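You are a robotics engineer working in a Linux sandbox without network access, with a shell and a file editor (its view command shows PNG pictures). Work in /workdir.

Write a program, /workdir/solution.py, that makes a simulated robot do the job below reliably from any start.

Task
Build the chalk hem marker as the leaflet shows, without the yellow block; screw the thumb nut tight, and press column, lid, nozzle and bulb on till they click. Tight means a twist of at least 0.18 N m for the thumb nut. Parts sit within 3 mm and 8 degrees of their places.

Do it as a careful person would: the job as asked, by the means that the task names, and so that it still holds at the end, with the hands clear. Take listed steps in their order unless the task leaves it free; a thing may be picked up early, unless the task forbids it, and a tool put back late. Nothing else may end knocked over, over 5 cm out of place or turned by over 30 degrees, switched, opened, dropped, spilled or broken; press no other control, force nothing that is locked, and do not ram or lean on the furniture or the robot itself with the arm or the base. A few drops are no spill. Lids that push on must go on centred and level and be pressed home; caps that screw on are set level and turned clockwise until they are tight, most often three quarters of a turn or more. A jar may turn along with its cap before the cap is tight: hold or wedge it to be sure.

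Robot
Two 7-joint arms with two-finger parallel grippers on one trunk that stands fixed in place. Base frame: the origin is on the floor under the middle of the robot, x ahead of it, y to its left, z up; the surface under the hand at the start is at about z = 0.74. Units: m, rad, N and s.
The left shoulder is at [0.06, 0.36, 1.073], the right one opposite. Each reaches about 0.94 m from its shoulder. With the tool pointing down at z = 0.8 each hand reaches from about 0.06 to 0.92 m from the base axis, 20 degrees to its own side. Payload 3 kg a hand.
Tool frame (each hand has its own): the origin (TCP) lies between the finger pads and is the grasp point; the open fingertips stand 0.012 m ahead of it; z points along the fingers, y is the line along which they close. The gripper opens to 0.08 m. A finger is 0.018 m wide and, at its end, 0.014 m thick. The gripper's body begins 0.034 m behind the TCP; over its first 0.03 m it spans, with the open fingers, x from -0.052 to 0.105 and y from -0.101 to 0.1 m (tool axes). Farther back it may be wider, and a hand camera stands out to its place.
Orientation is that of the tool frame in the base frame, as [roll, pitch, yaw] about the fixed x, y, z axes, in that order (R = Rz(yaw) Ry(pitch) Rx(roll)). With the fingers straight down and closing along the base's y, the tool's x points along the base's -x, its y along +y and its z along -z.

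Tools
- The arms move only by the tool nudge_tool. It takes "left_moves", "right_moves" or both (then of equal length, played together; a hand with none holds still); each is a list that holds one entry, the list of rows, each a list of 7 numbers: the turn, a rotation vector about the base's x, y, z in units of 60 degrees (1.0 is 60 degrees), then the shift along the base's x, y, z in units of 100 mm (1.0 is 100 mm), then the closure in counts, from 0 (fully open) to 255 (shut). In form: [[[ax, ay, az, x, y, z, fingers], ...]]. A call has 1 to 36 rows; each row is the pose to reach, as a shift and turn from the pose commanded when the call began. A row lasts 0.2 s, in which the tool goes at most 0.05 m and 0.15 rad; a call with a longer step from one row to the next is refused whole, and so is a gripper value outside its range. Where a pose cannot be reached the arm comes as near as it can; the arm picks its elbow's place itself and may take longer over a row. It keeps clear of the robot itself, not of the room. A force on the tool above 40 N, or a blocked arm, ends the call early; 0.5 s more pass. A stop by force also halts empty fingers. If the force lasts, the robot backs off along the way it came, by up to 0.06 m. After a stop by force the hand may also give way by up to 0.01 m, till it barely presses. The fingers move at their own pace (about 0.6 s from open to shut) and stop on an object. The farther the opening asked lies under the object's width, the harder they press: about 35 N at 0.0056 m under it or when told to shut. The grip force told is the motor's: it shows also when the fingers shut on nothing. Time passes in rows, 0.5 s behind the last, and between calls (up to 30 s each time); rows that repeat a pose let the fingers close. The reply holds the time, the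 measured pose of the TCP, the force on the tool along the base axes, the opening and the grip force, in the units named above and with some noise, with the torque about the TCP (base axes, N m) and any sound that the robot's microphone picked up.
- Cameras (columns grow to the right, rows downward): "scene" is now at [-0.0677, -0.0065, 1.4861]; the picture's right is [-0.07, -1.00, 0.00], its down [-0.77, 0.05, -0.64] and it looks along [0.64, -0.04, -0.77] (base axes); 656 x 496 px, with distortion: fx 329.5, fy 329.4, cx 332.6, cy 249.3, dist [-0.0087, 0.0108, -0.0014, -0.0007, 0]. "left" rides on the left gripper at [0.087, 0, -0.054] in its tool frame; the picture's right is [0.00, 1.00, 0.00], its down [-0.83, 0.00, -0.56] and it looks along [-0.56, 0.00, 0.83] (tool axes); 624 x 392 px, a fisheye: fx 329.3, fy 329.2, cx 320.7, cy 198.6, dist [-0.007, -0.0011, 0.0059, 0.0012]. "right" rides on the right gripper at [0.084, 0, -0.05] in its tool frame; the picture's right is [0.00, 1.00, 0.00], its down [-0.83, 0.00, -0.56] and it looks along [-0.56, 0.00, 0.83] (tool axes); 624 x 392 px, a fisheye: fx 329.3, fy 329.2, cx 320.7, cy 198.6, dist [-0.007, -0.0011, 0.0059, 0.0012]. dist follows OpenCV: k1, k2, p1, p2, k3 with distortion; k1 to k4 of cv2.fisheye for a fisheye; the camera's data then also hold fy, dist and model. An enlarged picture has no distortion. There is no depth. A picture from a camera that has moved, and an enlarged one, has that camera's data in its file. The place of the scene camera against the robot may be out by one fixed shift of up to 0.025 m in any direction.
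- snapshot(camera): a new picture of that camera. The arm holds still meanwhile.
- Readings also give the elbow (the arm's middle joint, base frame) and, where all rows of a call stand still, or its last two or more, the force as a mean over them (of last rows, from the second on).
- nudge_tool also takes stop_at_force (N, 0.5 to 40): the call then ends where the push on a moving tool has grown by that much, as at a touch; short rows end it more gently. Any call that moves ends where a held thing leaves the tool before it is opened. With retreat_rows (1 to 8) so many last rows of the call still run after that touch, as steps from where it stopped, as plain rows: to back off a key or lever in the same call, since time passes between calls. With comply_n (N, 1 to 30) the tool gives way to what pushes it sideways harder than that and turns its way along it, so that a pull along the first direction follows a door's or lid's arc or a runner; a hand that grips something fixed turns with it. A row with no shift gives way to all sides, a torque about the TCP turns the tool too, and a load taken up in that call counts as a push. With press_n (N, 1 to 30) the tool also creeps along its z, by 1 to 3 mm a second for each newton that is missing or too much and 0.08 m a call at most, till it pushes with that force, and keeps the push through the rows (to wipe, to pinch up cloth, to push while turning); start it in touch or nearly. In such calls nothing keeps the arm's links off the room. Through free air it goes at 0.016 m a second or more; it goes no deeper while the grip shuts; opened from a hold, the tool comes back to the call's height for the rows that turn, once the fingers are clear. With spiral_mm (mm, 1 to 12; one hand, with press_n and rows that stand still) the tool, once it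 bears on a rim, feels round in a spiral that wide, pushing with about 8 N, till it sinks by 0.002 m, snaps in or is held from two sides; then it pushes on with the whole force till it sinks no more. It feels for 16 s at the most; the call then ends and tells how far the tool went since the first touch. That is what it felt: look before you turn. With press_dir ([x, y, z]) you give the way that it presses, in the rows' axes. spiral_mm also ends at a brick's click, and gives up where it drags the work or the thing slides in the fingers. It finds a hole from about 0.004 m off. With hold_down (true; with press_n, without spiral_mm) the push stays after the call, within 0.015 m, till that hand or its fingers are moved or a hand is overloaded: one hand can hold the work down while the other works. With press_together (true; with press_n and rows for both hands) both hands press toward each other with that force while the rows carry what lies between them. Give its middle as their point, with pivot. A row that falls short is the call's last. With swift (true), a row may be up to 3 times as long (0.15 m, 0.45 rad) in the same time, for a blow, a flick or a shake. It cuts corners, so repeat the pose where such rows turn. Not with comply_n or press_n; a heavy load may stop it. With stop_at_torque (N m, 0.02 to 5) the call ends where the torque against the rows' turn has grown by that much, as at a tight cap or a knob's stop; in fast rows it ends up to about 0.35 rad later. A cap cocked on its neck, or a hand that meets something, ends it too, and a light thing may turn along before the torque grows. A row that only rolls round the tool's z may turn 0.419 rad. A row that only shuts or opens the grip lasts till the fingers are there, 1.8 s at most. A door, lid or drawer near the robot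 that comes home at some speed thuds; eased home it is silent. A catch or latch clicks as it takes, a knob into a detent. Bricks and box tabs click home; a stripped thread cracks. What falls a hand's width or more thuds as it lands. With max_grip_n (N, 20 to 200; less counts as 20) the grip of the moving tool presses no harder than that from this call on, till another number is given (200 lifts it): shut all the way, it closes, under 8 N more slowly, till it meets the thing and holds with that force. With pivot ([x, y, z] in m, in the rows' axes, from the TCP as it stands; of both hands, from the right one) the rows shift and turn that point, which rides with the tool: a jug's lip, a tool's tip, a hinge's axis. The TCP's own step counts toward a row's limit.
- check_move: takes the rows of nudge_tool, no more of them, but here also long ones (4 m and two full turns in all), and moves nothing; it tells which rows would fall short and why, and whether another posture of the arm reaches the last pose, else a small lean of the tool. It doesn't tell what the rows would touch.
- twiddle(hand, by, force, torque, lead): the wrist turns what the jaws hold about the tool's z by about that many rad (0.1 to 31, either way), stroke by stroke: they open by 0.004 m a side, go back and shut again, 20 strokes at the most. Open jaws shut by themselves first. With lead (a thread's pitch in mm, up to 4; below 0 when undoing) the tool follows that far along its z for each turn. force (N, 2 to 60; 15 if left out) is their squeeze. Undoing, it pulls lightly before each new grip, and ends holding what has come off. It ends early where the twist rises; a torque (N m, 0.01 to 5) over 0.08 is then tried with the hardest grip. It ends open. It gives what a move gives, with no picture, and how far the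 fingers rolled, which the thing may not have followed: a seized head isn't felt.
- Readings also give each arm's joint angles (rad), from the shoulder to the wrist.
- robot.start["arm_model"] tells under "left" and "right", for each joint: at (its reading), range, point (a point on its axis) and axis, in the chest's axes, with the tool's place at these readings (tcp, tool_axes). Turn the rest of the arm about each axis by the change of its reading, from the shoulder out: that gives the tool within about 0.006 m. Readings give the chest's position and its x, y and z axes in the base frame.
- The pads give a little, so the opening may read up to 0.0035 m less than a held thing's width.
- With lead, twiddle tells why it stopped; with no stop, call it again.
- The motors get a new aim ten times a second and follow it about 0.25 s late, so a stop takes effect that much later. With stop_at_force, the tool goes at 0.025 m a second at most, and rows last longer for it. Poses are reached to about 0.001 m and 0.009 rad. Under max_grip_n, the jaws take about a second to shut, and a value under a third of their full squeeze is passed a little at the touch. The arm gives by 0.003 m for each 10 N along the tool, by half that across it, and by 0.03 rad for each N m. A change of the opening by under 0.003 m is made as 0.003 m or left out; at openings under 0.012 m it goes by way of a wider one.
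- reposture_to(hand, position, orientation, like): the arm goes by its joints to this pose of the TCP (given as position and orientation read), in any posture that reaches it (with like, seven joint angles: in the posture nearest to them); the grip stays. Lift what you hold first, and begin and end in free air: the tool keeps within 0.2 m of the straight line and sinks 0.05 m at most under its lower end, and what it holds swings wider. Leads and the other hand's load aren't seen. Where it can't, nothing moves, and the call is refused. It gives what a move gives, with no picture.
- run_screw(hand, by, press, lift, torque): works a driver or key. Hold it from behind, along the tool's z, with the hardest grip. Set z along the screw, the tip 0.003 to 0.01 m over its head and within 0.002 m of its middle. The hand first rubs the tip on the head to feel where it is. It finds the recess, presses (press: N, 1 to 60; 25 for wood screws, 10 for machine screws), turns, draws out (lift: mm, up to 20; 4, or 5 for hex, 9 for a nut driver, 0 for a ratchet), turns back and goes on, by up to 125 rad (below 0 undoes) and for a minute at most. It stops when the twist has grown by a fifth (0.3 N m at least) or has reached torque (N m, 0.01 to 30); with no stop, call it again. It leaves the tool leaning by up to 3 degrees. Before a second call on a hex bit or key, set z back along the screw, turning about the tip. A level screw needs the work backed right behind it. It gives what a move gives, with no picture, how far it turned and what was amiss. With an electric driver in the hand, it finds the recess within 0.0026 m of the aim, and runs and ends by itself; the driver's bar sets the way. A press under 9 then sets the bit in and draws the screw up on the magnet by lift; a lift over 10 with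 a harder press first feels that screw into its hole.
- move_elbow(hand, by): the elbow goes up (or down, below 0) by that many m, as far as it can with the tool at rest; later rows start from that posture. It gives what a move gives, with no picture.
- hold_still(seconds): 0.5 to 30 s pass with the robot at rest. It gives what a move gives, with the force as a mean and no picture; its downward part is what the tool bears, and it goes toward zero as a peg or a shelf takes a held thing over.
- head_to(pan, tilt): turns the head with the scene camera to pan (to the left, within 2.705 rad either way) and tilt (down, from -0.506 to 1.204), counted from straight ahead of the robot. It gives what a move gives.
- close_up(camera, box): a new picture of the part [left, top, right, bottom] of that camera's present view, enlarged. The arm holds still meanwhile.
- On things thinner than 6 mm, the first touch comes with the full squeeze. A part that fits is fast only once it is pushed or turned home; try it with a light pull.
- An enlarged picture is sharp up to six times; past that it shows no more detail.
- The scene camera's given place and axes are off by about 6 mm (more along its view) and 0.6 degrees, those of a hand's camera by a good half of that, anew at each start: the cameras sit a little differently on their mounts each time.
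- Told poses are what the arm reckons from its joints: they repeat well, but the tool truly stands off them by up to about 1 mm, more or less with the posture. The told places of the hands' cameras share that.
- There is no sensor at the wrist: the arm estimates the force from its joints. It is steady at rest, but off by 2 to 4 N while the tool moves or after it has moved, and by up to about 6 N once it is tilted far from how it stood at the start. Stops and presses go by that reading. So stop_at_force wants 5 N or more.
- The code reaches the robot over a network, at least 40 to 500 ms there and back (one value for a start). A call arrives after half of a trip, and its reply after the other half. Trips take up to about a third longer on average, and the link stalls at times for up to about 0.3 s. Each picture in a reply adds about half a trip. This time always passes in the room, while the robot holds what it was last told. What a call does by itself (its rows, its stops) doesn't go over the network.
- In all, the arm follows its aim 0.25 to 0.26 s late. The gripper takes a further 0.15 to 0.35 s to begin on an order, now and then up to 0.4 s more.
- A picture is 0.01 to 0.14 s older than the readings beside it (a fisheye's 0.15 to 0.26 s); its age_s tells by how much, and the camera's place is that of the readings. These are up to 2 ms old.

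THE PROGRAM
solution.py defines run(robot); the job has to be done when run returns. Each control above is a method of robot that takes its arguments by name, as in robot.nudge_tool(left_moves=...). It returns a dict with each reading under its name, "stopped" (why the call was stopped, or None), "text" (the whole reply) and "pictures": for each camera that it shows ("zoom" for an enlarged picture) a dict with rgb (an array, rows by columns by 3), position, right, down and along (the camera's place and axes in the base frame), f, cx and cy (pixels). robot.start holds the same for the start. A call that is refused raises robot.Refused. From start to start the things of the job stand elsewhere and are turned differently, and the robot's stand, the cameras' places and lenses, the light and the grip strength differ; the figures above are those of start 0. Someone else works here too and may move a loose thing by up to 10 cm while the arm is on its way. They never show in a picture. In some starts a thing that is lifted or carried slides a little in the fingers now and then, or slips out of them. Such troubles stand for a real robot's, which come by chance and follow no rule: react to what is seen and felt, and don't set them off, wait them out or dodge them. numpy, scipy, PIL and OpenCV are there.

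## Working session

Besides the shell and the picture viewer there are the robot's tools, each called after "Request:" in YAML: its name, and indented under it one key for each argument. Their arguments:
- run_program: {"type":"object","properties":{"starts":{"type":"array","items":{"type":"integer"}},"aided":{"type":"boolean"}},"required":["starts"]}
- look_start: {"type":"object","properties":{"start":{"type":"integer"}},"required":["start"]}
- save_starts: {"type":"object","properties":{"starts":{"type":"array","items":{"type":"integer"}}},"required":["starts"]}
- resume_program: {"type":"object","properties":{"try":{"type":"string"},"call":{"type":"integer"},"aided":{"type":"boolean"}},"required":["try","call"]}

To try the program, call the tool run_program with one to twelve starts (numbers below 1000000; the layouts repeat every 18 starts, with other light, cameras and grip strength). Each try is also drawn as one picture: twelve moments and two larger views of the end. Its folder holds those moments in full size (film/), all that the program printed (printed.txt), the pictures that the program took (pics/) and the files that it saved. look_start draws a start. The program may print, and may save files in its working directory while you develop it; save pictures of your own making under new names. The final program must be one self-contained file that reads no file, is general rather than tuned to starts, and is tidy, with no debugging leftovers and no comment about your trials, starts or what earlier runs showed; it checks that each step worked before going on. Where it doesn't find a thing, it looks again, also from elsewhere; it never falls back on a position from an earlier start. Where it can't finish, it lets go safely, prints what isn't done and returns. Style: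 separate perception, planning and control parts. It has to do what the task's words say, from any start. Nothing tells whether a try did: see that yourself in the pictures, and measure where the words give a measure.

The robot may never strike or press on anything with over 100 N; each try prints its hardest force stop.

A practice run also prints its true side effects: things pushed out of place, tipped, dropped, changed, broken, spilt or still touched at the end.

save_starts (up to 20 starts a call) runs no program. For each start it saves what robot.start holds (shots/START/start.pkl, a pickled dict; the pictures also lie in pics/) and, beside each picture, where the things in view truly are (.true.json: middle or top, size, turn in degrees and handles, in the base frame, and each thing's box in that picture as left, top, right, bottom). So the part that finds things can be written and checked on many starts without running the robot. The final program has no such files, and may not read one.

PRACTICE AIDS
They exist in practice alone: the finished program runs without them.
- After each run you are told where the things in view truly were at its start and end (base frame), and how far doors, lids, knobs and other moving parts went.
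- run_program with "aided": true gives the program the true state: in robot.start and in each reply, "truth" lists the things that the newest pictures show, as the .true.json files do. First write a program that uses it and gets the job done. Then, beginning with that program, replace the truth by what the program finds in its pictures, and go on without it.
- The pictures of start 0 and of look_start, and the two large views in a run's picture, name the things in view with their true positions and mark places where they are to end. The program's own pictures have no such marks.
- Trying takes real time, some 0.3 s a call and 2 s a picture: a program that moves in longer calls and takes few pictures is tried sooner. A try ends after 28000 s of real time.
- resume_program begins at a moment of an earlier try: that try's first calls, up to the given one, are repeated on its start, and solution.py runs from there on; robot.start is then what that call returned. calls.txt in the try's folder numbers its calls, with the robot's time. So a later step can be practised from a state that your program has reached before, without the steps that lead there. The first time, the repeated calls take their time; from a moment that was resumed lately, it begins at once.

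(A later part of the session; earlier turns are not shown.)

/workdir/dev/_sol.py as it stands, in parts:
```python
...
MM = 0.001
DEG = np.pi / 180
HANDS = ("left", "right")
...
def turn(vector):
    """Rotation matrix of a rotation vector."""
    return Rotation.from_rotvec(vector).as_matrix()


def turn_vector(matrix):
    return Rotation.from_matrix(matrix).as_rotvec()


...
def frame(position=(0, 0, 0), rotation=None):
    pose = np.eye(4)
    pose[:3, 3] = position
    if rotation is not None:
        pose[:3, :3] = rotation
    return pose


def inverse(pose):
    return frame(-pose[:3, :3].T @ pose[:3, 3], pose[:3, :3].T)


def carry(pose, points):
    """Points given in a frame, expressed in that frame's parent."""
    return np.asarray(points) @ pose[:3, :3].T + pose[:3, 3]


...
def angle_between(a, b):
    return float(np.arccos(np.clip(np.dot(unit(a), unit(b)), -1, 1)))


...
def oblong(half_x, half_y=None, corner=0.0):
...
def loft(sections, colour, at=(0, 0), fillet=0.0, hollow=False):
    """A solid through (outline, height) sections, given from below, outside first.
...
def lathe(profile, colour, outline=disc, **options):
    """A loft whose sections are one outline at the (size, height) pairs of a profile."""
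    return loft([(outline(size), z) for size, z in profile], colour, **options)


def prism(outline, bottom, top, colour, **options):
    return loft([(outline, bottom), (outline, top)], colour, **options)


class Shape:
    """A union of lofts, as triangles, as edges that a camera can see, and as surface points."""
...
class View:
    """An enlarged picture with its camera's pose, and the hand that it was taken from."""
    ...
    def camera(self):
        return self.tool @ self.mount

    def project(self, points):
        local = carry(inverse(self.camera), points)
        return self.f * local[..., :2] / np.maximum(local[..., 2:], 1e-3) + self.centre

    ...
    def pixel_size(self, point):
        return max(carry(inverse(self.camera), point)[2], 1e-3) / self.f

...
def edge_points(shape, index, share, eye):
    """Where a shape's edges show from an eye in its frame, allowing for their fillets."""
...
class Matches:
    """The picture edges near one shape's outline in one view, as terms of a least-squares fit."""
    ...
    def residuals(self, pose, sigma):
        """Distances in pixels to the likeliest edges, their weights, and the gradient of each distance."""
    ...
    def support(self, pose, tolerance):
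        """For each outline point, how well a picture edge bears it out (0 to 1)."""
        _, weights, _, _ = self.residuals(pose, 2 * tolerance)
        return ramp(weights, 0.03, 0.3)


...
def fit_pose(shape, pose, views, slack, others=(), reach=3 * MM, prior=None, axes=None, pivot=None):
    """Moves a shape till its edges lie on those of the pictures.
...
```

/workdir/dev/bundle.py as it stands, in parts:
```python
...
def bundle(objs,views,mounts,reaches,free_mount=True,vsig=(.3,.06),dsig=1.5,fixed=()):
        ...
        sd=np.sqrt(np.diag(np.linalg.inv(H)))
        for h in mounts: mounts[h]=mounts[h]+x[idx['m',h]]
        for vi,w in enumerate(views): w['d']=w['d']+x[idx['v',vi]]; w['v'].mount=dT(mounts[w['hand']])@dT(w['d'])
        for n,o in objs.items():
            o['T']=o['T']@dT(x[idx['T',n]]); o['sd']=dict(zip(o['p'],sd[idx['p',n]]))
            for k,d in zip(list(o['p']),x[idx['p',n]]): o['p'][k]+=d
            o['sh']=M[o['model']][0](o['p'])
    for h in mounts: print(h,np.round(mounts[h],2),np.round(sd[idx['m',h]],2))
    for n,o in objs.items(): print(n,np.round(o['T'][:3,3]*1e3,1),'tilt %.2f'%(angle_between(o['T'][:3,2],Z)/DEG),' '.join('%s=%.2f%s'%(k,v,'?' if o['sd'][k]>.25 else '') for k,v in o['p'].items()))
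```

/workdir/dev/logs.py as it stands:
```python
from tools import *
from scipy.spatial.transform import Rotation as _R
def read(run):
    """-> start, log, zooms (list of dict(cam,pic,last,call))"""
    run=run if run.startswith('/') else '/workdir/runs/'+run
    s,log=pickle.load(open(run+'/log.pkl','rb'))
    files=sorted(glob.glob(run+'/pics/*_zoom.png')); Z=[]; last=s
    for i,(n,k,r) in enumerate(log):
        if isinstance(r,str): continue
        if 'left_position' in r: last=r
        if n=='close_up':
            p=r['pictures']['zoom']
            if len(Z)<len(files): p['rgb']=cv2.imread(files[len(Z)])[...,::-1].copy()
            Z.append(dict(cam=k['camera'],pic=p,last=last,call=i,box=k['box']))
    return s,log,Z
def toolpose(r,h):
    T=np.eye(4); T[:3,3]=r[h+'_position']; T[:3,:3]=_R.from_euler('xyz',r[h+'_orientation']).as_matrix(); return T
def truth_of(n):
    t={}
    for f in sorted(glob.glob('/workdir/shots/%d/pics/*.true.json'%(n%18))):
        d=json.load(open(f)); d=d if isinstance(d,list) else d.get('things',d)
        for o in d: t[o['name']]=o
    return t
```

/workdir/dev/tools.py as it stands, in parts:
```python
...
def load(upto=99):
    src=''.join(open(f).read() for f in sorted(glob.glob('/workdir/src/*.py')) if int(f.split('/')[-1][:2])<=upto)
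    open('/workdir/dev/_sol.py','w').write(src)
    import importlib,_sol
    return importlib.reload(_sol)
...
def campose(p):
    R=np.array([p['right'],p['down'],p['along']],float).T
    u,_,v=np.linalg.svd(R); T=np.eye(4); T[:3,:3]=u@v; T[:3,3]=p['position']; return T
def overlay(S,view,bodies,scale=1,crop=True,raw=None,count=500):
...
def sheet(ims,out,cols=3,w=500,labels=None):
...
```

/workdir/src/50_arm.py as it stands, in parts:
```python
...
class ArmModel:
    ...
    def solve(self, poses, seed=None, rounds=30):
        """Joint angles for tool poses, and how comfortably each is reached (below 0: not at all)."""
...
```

View /workdir/dev/a.png

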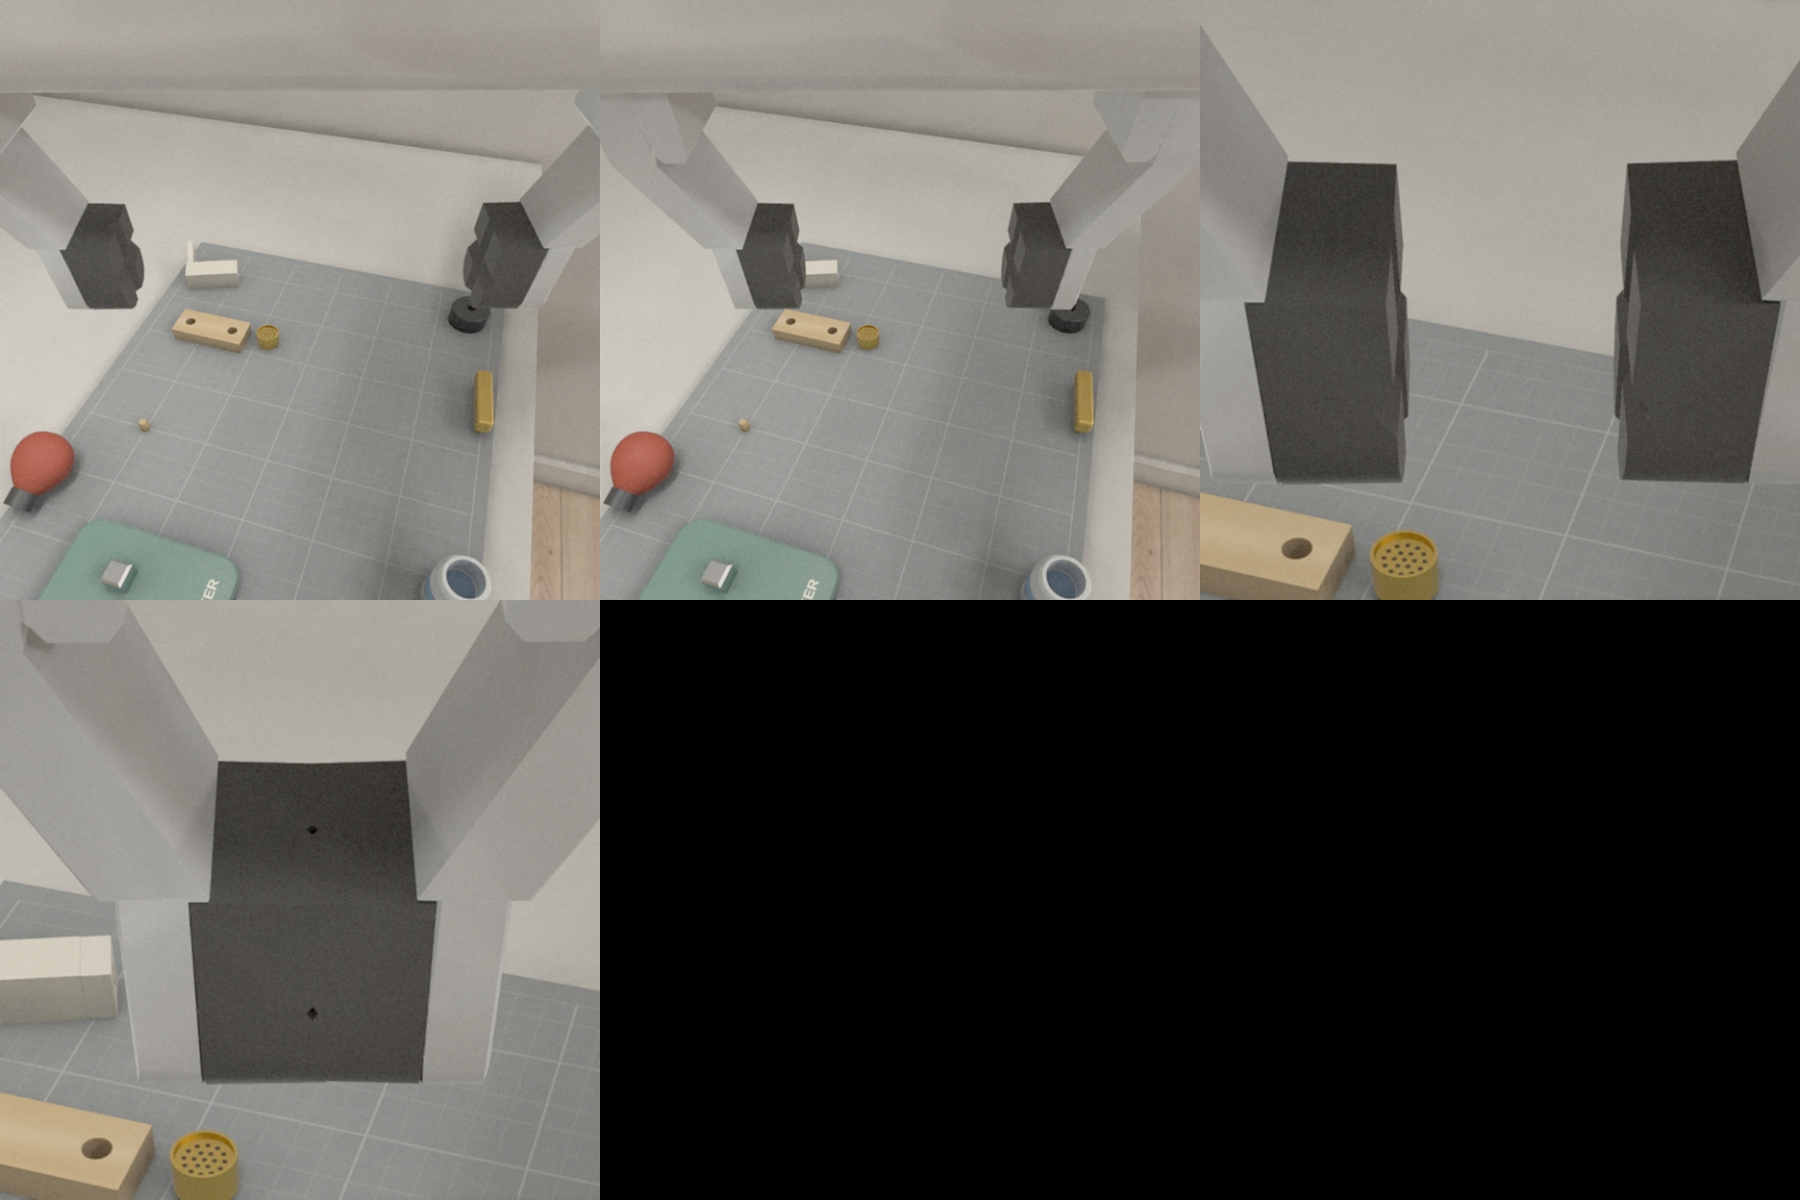

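```bash
cd /workdir/dev && cat > bundle2.py <<'EOF'
from logs import *
S=load(30)
from _sol import *
import scipy.sparse as sp
from scipy.sparse.linalg import splu
def dT(x): return frame(x[:3]*1e-3,turn(x[3:]*DEG))
def bundle(models,objs,views,mounts,reaches,msig=(10,1),vsig=(.35,.05),dsig=1.5,fixed=(),quiet=False):
    """models: name->(fn,params); objs: key->dict(model,T,[sig]); views: dict(v,hand,cam,objs,d,[rigid],[others])"""
    for reach in reaches:
        sh={n:f(p) for n,(f,p) in models.items()}; obs=[]
        for vi,w in enumerate(views):
            v=w['v']; v.tool=w['cam']; v.mount=dT(mounts[w['hand']])@dT(w['d']); w['sup']={}
            for n in w['objs']:
                o=objs[n]; s=sh[o['model']]
                size=v.pixel_size(carry(o['T'],s.middle)); r=max(reach*1e-3/size,3)
                m=Matches(s,o['T'],v,w.get('others',[])+[(sh[objs[k]['model']],objs[k]['T']) for k in w['objs'] if k!=n],r)
                if m.count<8: continue
                e,wt,_,_=m.residuals(o['T'],max(r*.6,1.2)); w['sup'][n]=m.support(o['T'],1.5).mean()
                obs.append((vi,n,m.line,e,wt,max(r*.3,.6)))
        idx={};N=0
        def alloc(k,n):
            nonlocal N; idx[k]=np.arange(N,N+n); N+=n
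        for h in mounts: alloc(('m',h),6)
        for vi in range(len(views)): alloc(('v',vi),6)
        for n in objs: alloc(('T',n),6)
        alt={}
        for n,(f,p) in models.items():
            alloc(('p',n),len(p)); alt[n]=[]
            for k in p:
                q=dict(p); q[k]+=0.002; s2=None if (n,k) in fixed or dsig<.01 else f(q)
                alt[n].append(s2 if s2 is not None and len(s2.edge_ends)==len(sh[n].edge_ends) else None)
        rows=[]
        for vi,n,l,e,wt,s in obs:
            w=views[vi];v=w['v'];o=objs[n];mo=o['model']
            def pix(sh,T,mount):
                v.mount=mount; eye=carry(inverse(T),v.camera[:3,3])
                return np.sum(v.project(carry(T,edge_points(sh,l.index,l.share,eye)[0]))*l.normals,1)
            m0=dT(mounts[w['hand']])@dT(w['d']); p0=pix(sh[mo],o['T'],m0); E=np.eye(6)*1e-3
            Jm=np.array([(pix(sh[mo],o['T'],m0@dT(d))-p0)/1e-3 for d in E]).T
            Jt=np.array([(pix(sh[mo],o['T']@dT(d),m0)-p0)/1e-3 for d in E]).T
            Jp=np.array([0*p0 if s2 is None else (pix(s2,o['T'],m0)-p0)/.002 for s2 in alt[mo]]).reshape(-1,len(p0)).T
            J=np.c_[Jm,Jm,Jt,Jp]; J[np.abs(J)>200]=0; v.mount=m0
            rows.append((np.r_[idx['m',w['hand']],idx['v',vi],idx['T',n],idx['p',mo]],J,e,wt,s))
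        P=np.zeros(N);x0=np.zeros(N)
        for h in mounts: P[idx['m',h]]=1/np.repeat(msig,3)**2; x0[idx['m',h]]=mounts[h] if msig[0]>1 else 0
        for vi,w in enumerate(views): P[idx['v',vi]]=1e8 if w.get('rigid') else 1/np.repeat(vsig,3)**2; x0[idx['v',vi]]=w['d']
        for n,o in objs.items(): P[idx['T',n]]=1/np.array(o.get('sig',[3]*6))**2
        for n in models: P[idx['p',n]]=1/dsig**2
        x=np.zeros(N)
        for it in range(6):
            H=np.diag(P); g=-P*x0
            for I,J,e,wt,s in rows:
                r=e-J@x[I]; W=wt/(1+(r/(s*(3 if it<2 else 1.5)))**2)/(3*s)**2
                H[np.ix_(I,I)]+=(J.T*W)@J; g[I]+=(J.T*W)@e
            x=np.linalg.solve(H,g)
        for h in mounts: mounts[h]=mounts[h]+x[idx['m',h]]
        for vi,w in enumerate(views): w['d']=w['d']+x[idx['v',vi]]; w['v'].mount=dT(mounts[w['hand']])@dT(w['d'])
        for n,o in objs.items(): o['T']=o['T']@dT(x[idx['T',n]])
        for n,(f,p) in models.items():
            for k,d in zip(list(p),x[idx['p',n]]): p[k]+=d
    sd=np.sqrt(np.diag(np.linalg.inv(H)))
    if not quiet:
        for n,(f,p) in models.items(): print(n,' '.join('%s=%.2f%s'%(k,v,'?' if s>.25 else '') for (k,v),s in zip(p.items(),sd[idx['p',n]])))
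    return {h:sd[idx['m',h]] for h in mounts}
EOF
cat > t5.py <<'EOF'
from bundle2 import *
def pads(p):
    out=[]
    for s in (1,-1):
        sec=lambda a,b,w:s*np.array([[w,40+a],[w,40+b],[-w,40+b],[-w,40+a]])
        out.append(loft([(sec(p['a'],p['b'],p['w']),p['z0']),(sec(p['a'],p['b1'],p['w']),p['z1'])],'black'))
        out.append(loft([(sec(p['b']-1.2,p['c']+3,p['w']),p['z0']-4),(sec(p['b']-1.2,p['c']+2,p['w']),p['z0']-.01)],'white'))
    return Shape(*out,spacing=.02)
def pads(p):
    return Shape(*[loft([(s*np.array([[w,40+a],[w,40+b],[-w,40+b],[-w,40+a]]),z) for a,b,w,z in((p['a'],p['b'],p['w'],p['z0']),(p['a'],p['b1'],p['w'],p['z1']))],'black') for s in (1,-1)],spacing=.02)
def peg(w,c,z0,z1,at): return lathe([(w,z0),(w,z1-c),(w-c,z1)],'any',oblong,at=at)
def base(p): return Shape(prism(oblong(p['a'],p['b'],p['c']),0,p['h'],'green',fillet=p['f']),lathe([(p['w'],p['h']),(p['w'],p['ph']-p['pz']),(p['w2'],p['ph'])],'any',oblong,at=(p['x'],p['y'])),spacing=.02)
if __name__=='__main__':
    models=dict(base=(base,dict(a=80,b=55,c=12,h=14,f=2,w=7,w2=5.5,pz=2,ph=28,x=48,y=13)),pads=(pads,dict(a=.5,b=8,b1=8,w=8.8,z0=-6.5,z1=12)))
    objs={'pads':dict(model='pads',T=np.eye(4),sig=[1e-4]*6)};views=[];mounts={}
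    for run in sys.argv[1:]:
        s,log,Zs=read(run); n=int(run.split('start')[1]); o=truth_of(n)['hem marker base']
        objs[run]=dict(model='base',T=frame(np.r_[o['centre'][:2],.749],turn(o['yaw']*DEG*Z)))
        for h in HANDS:
            told=inverse(toolpose(s,h))@campose(s['pictures'][h]); zz=[z for z in Zs if z['cam']==h]
            g=np.median(zz[0]['pic']['rgb'][:150].reshape(-1,3),0)
            v=View(zz[1]['pic'],np.eye(4),told,g); sh=pads(models['pads'][1])
            fits=[fit_pose(sh,frame(told[:3,2]*d*MM),[v],[.006]*3+[.006]*3,reach=5*MM,prior=np.eye(4),pivot=told[:3,3]) for d in (-12,-6,0,6,12)]
            f=max(fits,key=lambda f:f.support); D=inverse(told)@inverse(f.pose)@told
            mounts[run,h]=np.r_[D[:3,3]*1e3,turn_vector(D[:3,:3])/DEG]; print(run,h,[round(q.support,2) for q in fits],mounts[run,h].round(2),told[:3,3].round(4))
            for k,z in enumerate(zz):
                views.append(dict(v=View(z['pic'],np.eye(4),np.eye(4),g),hand=(run,h),cam=told if k==1 else campose(z['pic']),objs=['pads' if k==1 else run],d=np.zeros(6),rigid=k==1))
    fx=[('base','a'),('base','b')]
    bundle(models,objs,views,mounts,[4,3,2,1.5],dsig=.001)
    sd=bundle(models,objs,views,mounts,[2,1.5,1,1,.7,.7,.5,.5,.5],fixed=fx)
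    for h in mounts: print(h,mounts[h].round(2),sd[h].round(2))
    for n,o in objs.items(): print(n,(o['T'][:3,3]*1e3).round(1),angle_between(o['T'][:3,2],Z)/DEG)
    print(np.array([w['d'] for w in views]).std(0))
    sheet([overlay(S,w['v'],[(models[objs[n]['model']][0](models[objs[n]['model']][1]),objs[n]['T']) for n in w['objs']],2,count=300) for w in views[:8]],'a.png',4,480)
EOF
python3 t5.py 006_start0 006_start3 006_start7
```

```text
006_start0 left [0.57, 0.56, 0.56, 0.57, 0.57] [-4.36  1.73  3.1   0.05 -0.11 -0.01] [ 0.0865  0.0009 -0.0534]
006_start0 right [0.62, 0.62, 0.62, 0.63, 0.64] [ 1.230e+00  1.910e+00 -1.202e+01 -1.000e-02 -0.000e+00 -3.000e-02] [ 0.0846 -0.0001 -0.0501]
006_start3 left [0.62, 0.56, 0.59, 0.6, 0.61] [-1.56  3.5  -0.39 -0.14  0.11  0.3 ] [ 0.0876  0.0003 -0.0534]
006_start3 right [0.54, 0.53, 0.53, 0.55, 0.55] [-2.49  2.66  3.03  0.08 -0.01  0.03] [ 0.0866 -0.0001 -0.0531]
006_start7 left [0.53, 0.53, 0.53, 0.54, 0.54] [ 4.3   4.18 -6.53 -0.03 -0.04 -0.09] [ 0.086  -0.0006 -0.0534]
006_start7 right [0.59, 0.6, 0.53, 0.62, 0.62] [-0.6  -0.97 -4.08 -0.04 -0.03 -0.15] [ 0.0866  0.0002 -0.0533]
base a=80.00 b=55.00 c=12.00 h=14.00 f=2.00 w=7.00 w2=5.50 pz=2.00 ph=28.00 x=48.00 y=13.00
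pads a=0.50 b=8.00 b1=8.00 w=8.80 z0=-6.50 z1=12.00
base a=80.00? b=55.00? c=14.19 h=10.94 f=1.24? w=7.01 w2=5.55 pz=1.73 ph=25.59 x=48.03 y=11.98
pads a=0.30 b=8.81 b1=8.76 w=9.55 z0=-5.59? z1=11.75?
('006_start0', 'left') [-5.23  0.43  2.19  0.17  0.3  -0.03] [0.32 0.42 0.4  0.1  0.12 0.13]
('006_start0', 'right') [  0.16   0.82 -12.52  -0.14   0.39  -0.1 ] [0.33 0.44 0.4  0.11 0.11 0.13]
('006_start3', 'left') [-1.52  3.16 -1.06  0.12  0.08  0.31] [0.3  0.42 0.4  0.11 0.11 0.12]
('006_start3', 'right') [-2.29  1.09  2.01  0.1  -0.12  0.06] [0.3  0.41 0.39 0.11 0.11 0.12]
('006_start7', 'left') [ 4.21  3.34 -7.48  0.15  0.04  0.3 ] [0.34 0.42 0.41 0.1  0.12 0.14]
('006_start7', 'right') [-0.57 -1.67 -4.74  0.06 -0.06 -0.24] [0.34 0.43 0.41 0.1  0.12 0.15]
pads [ 0. -0. -0.] 0.0
006_start0 [588.4 -27.8 751.1] 0.15029697358357916
006_start3 [532.6  10.4 751.8] 0.09676264715682915
006_start7 [562.4  28.7 752.3] 0.22461078853953656
[0.25136921 0.19665812 0.17433025 0.01447928 0.02095468 0.00345216]
```

View /workdir/dev/a.png

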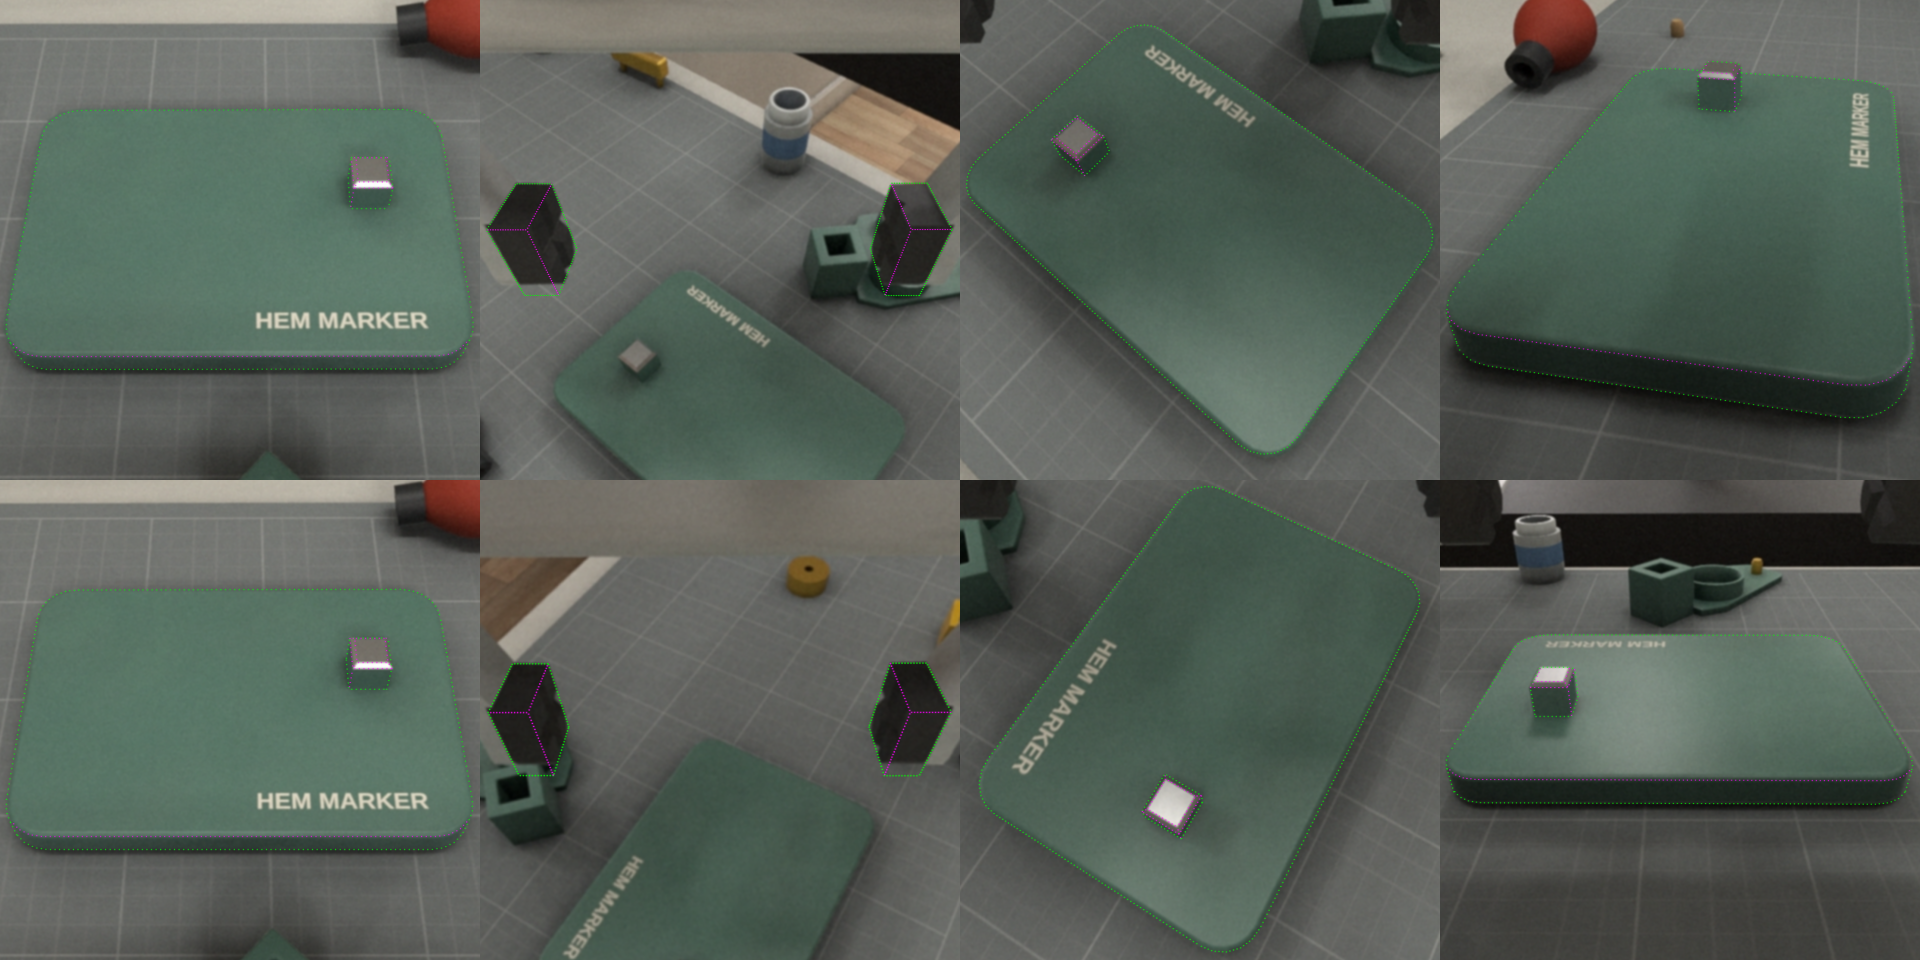

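```bash
cd /workdir/dev && sed -i 's/c=12,h=14,f=2,w=7,w2=5.5,pz=2,ph=28,x=48,y=13/c=14,h=14,f=1.3,w=7,w2=5.5,pz=1.7,ph=28,x=48,y=12,z=2.5/; s/a=.5,b=8,b1=8,w=8.8,z0=-6.5,z1=12/a=.5,b=8.5,b1=8.5,w=8.8,z0=-7.5,z1=9.5/; s/oblong(p\[.a.\],p\[.b.\],p\[.c.\]),0,/oblong(p["a"],p["b"],p["c"]),p["z"],/' t5.py && sed -i "s/fx=\[('base','a'),('base','b')\]/fx=[('base','a'),('base','b'),('base','ph')]/; s/for w in views\[:8\]/for w in views[1::4]/; s/'a.png',4,480/'a.png',3,620/" t5.py && python3 t5.py 006_start0 006_start3 006_start7 && python3 -c "
import cv2,numpy as np
a=cv2.imread('a.png'); cv2.imwrite('a.png',np.vstack([a[200:420],a[820:1040]]))"
```

```text
006_start0 left [0.68, 0.68, 0.68, 0.7, 0.68] [-4.21  1.43  1.22 -0.07 -0.21 -0.33] [ 0.0865  0.0009 -0.0534]
006_start0 right [0.65, 0.65, 0.65, 0.71, 0.7] [  1.03   1.04 -14.53  -0.14   0.09   0.09] [ 0.0846 -0.0001 -0.0501]
006_start3 left [0.63, 0.63, 0.63, 0.63, 0.62] [-1.74  3.   -3.04 -0.13  0.06  0.13] [ 0.0876  0.0003 -0.0534]
006_start3 right [0.61, 0.6, 0.6, 0.6, 0.61] [-2.82  1.13  0.36 -0.12  0.08 -0.  ] [ 0.0866 -0.0001 -0.0531]
006_start7 left [0.63, 0.63, 0.63, 0.67, 0.67] [ 4.18  3.36 -9.01 -0.11  0.08  0.19] [ 0.086  -0.0006 -0.0534]
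006_start7 right [0.62, 0.62, 0.62, 0.62, 0.62] [-0.43 -1.33 -7.    0.09 -0.21 -0.28] [ 0.0866  0.0002 -0.0533]
base a=80.00 b=55.00 c=14.00 h=14.00 f=1.30 w=7.00 w2=5.50 pz=1.70 ph=28.00 x=48.00 y=12.00 z=2.50
pads a=0.50 b=8.50 b1=8.50 w=8.80 z0=-7.50 z1=9.50
base a=80.00? b=55.00? c=13.89 h=13.05 f=0.45? w=7.06 w2=5.58 pz=1.68 ph=28.00? x=48.10 y=11.82 z=2.46
pads a=0.30 b=8.84 b1=10.22 w=8.85 z0=-7.09? z1=10.24?
('006_start0', 'left') [-5.39  0.69  0.61  0.13  0.34 -0.1 ] [0.32 0.42 0.39 0.1  0.12 0.13]
('006_start0', 'right') [  0.09   0.93 -14.3   -0.17   0.44  -0.16] [0.33 0.47 0.4  0.12 0.11 0.13]
('006_start3', 'left') [-1.56  3.16 -2.58 -0.03  0.09  0.33] [0.3  0.43 0.39 0.11 0.11 0.11]
('006_start3', 'right') [-2.27  1.18  0.5  -0.03 -0.13  0.07] [0.29 0.43 0.39 0.11 0.11 0.12]
('006_start7', 'left') [ 4.16  4.55 -8.98  0.41 -0.01 -0.1 ] [0.33 0.44 0.41 0.1  0.12 0.15]
('006_start7', 'right') [-0.41 -1.35 -6.62  0.18 -0.15 -0.25] [0.34 0.43 0.41 0.1  0.12 0.14]
pads [ 0. -0.  0.] 0.0
006_start0 [588.4 -27.4 749.3] 0.35424772345994376
006_start3 [532.8  10.4 750.6] 0.07283597330407851
006_start7 [562.6  28.4 749.8] 0.33834124161610085
[0.23555033 0.1571565  0.09584452 0.01322889 0.02095178 0.00466788]
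```

View /workdir/dev/a.png

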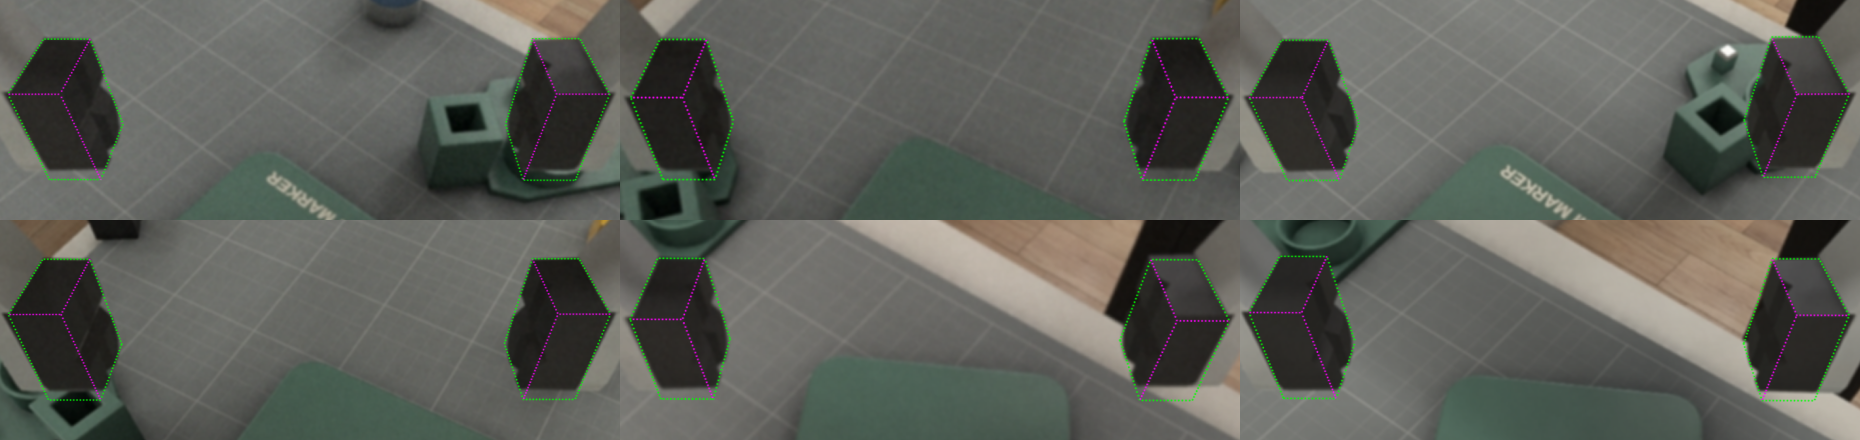

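```bash
cd /workdir/dev && sed -i 's/a=.5,b=8.5,b1=8.5,w=8.8,z0=-7.5,z1=9.5/a=.5,b=8.5,b1=8.5,w=8.8,z0=-6.3,z1=8.3/' t5.py && python3 t5.py 006_start0 006_start3 006_start7 | tail -13 && python3 -c "
import cv2,numpy as np
a=cv2.imread('a.png'); cv2.imwrite('a.png',np.vstack([a[200:420],a[820:1040]]))"
```

```text
base a=80.00? b=55.00? c=14.13 h=13.26 f=0.78? w=7.01 w2=5.56 pz=1.72 ph=28.00? x=47.99 y=12.02 z=2.54
pads a=0.19 b=8.74 b1=10.00 w=8.80 z0=-6.13? z1=8.90?
('006_start0', 'left') [-5.34  0.29  1.6   0.17  0.34 -0.06] [0.31 0.42 0.4  0.1  0.12 0.11]
('006_start0', 'right') [  0.15   0.23 -13.4   -0.23   0.44  -0.06] [0.32 0.46 0.42 0.12 0.11 0.11]
('006_start3', 'left') [-1.56  2.71 -1.61 -0.02  0.09  0.31] [0.29 0.42 0.4  0.1  0.11 0.1 ]
('006_start3', 'right') [-2.34  0.7   1.46 -0.03 -0.1   0.05] [0.28 0.42 0.4  0.11 0.1  0.1 ]
('006_start7', 'left') [ 4.24  2.88 -8.1   0.05  0.02  0.3 ] [0.32 0.42 0.42 0.1  0.12 0.11]
('006_start7', 'right') [-0.62 -1.88 -5.31  0.   -0.05 -0.29] [0.31 0.41 0.41 0.1  0.11 0.11]
pads [ 0.  0. -0.] 0.0
006_start0 [588.2 -27.4 748.6] 0.09640277227166202
006_start3 [532.7  10.4 749.7] 0.06017899980019967
006_start7 [562.4  28.7 750. ] 0.21973628617409524
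[0.19950428 0.15288941 0.12744466 0.01423026 0.0187601  0.00508617]
```

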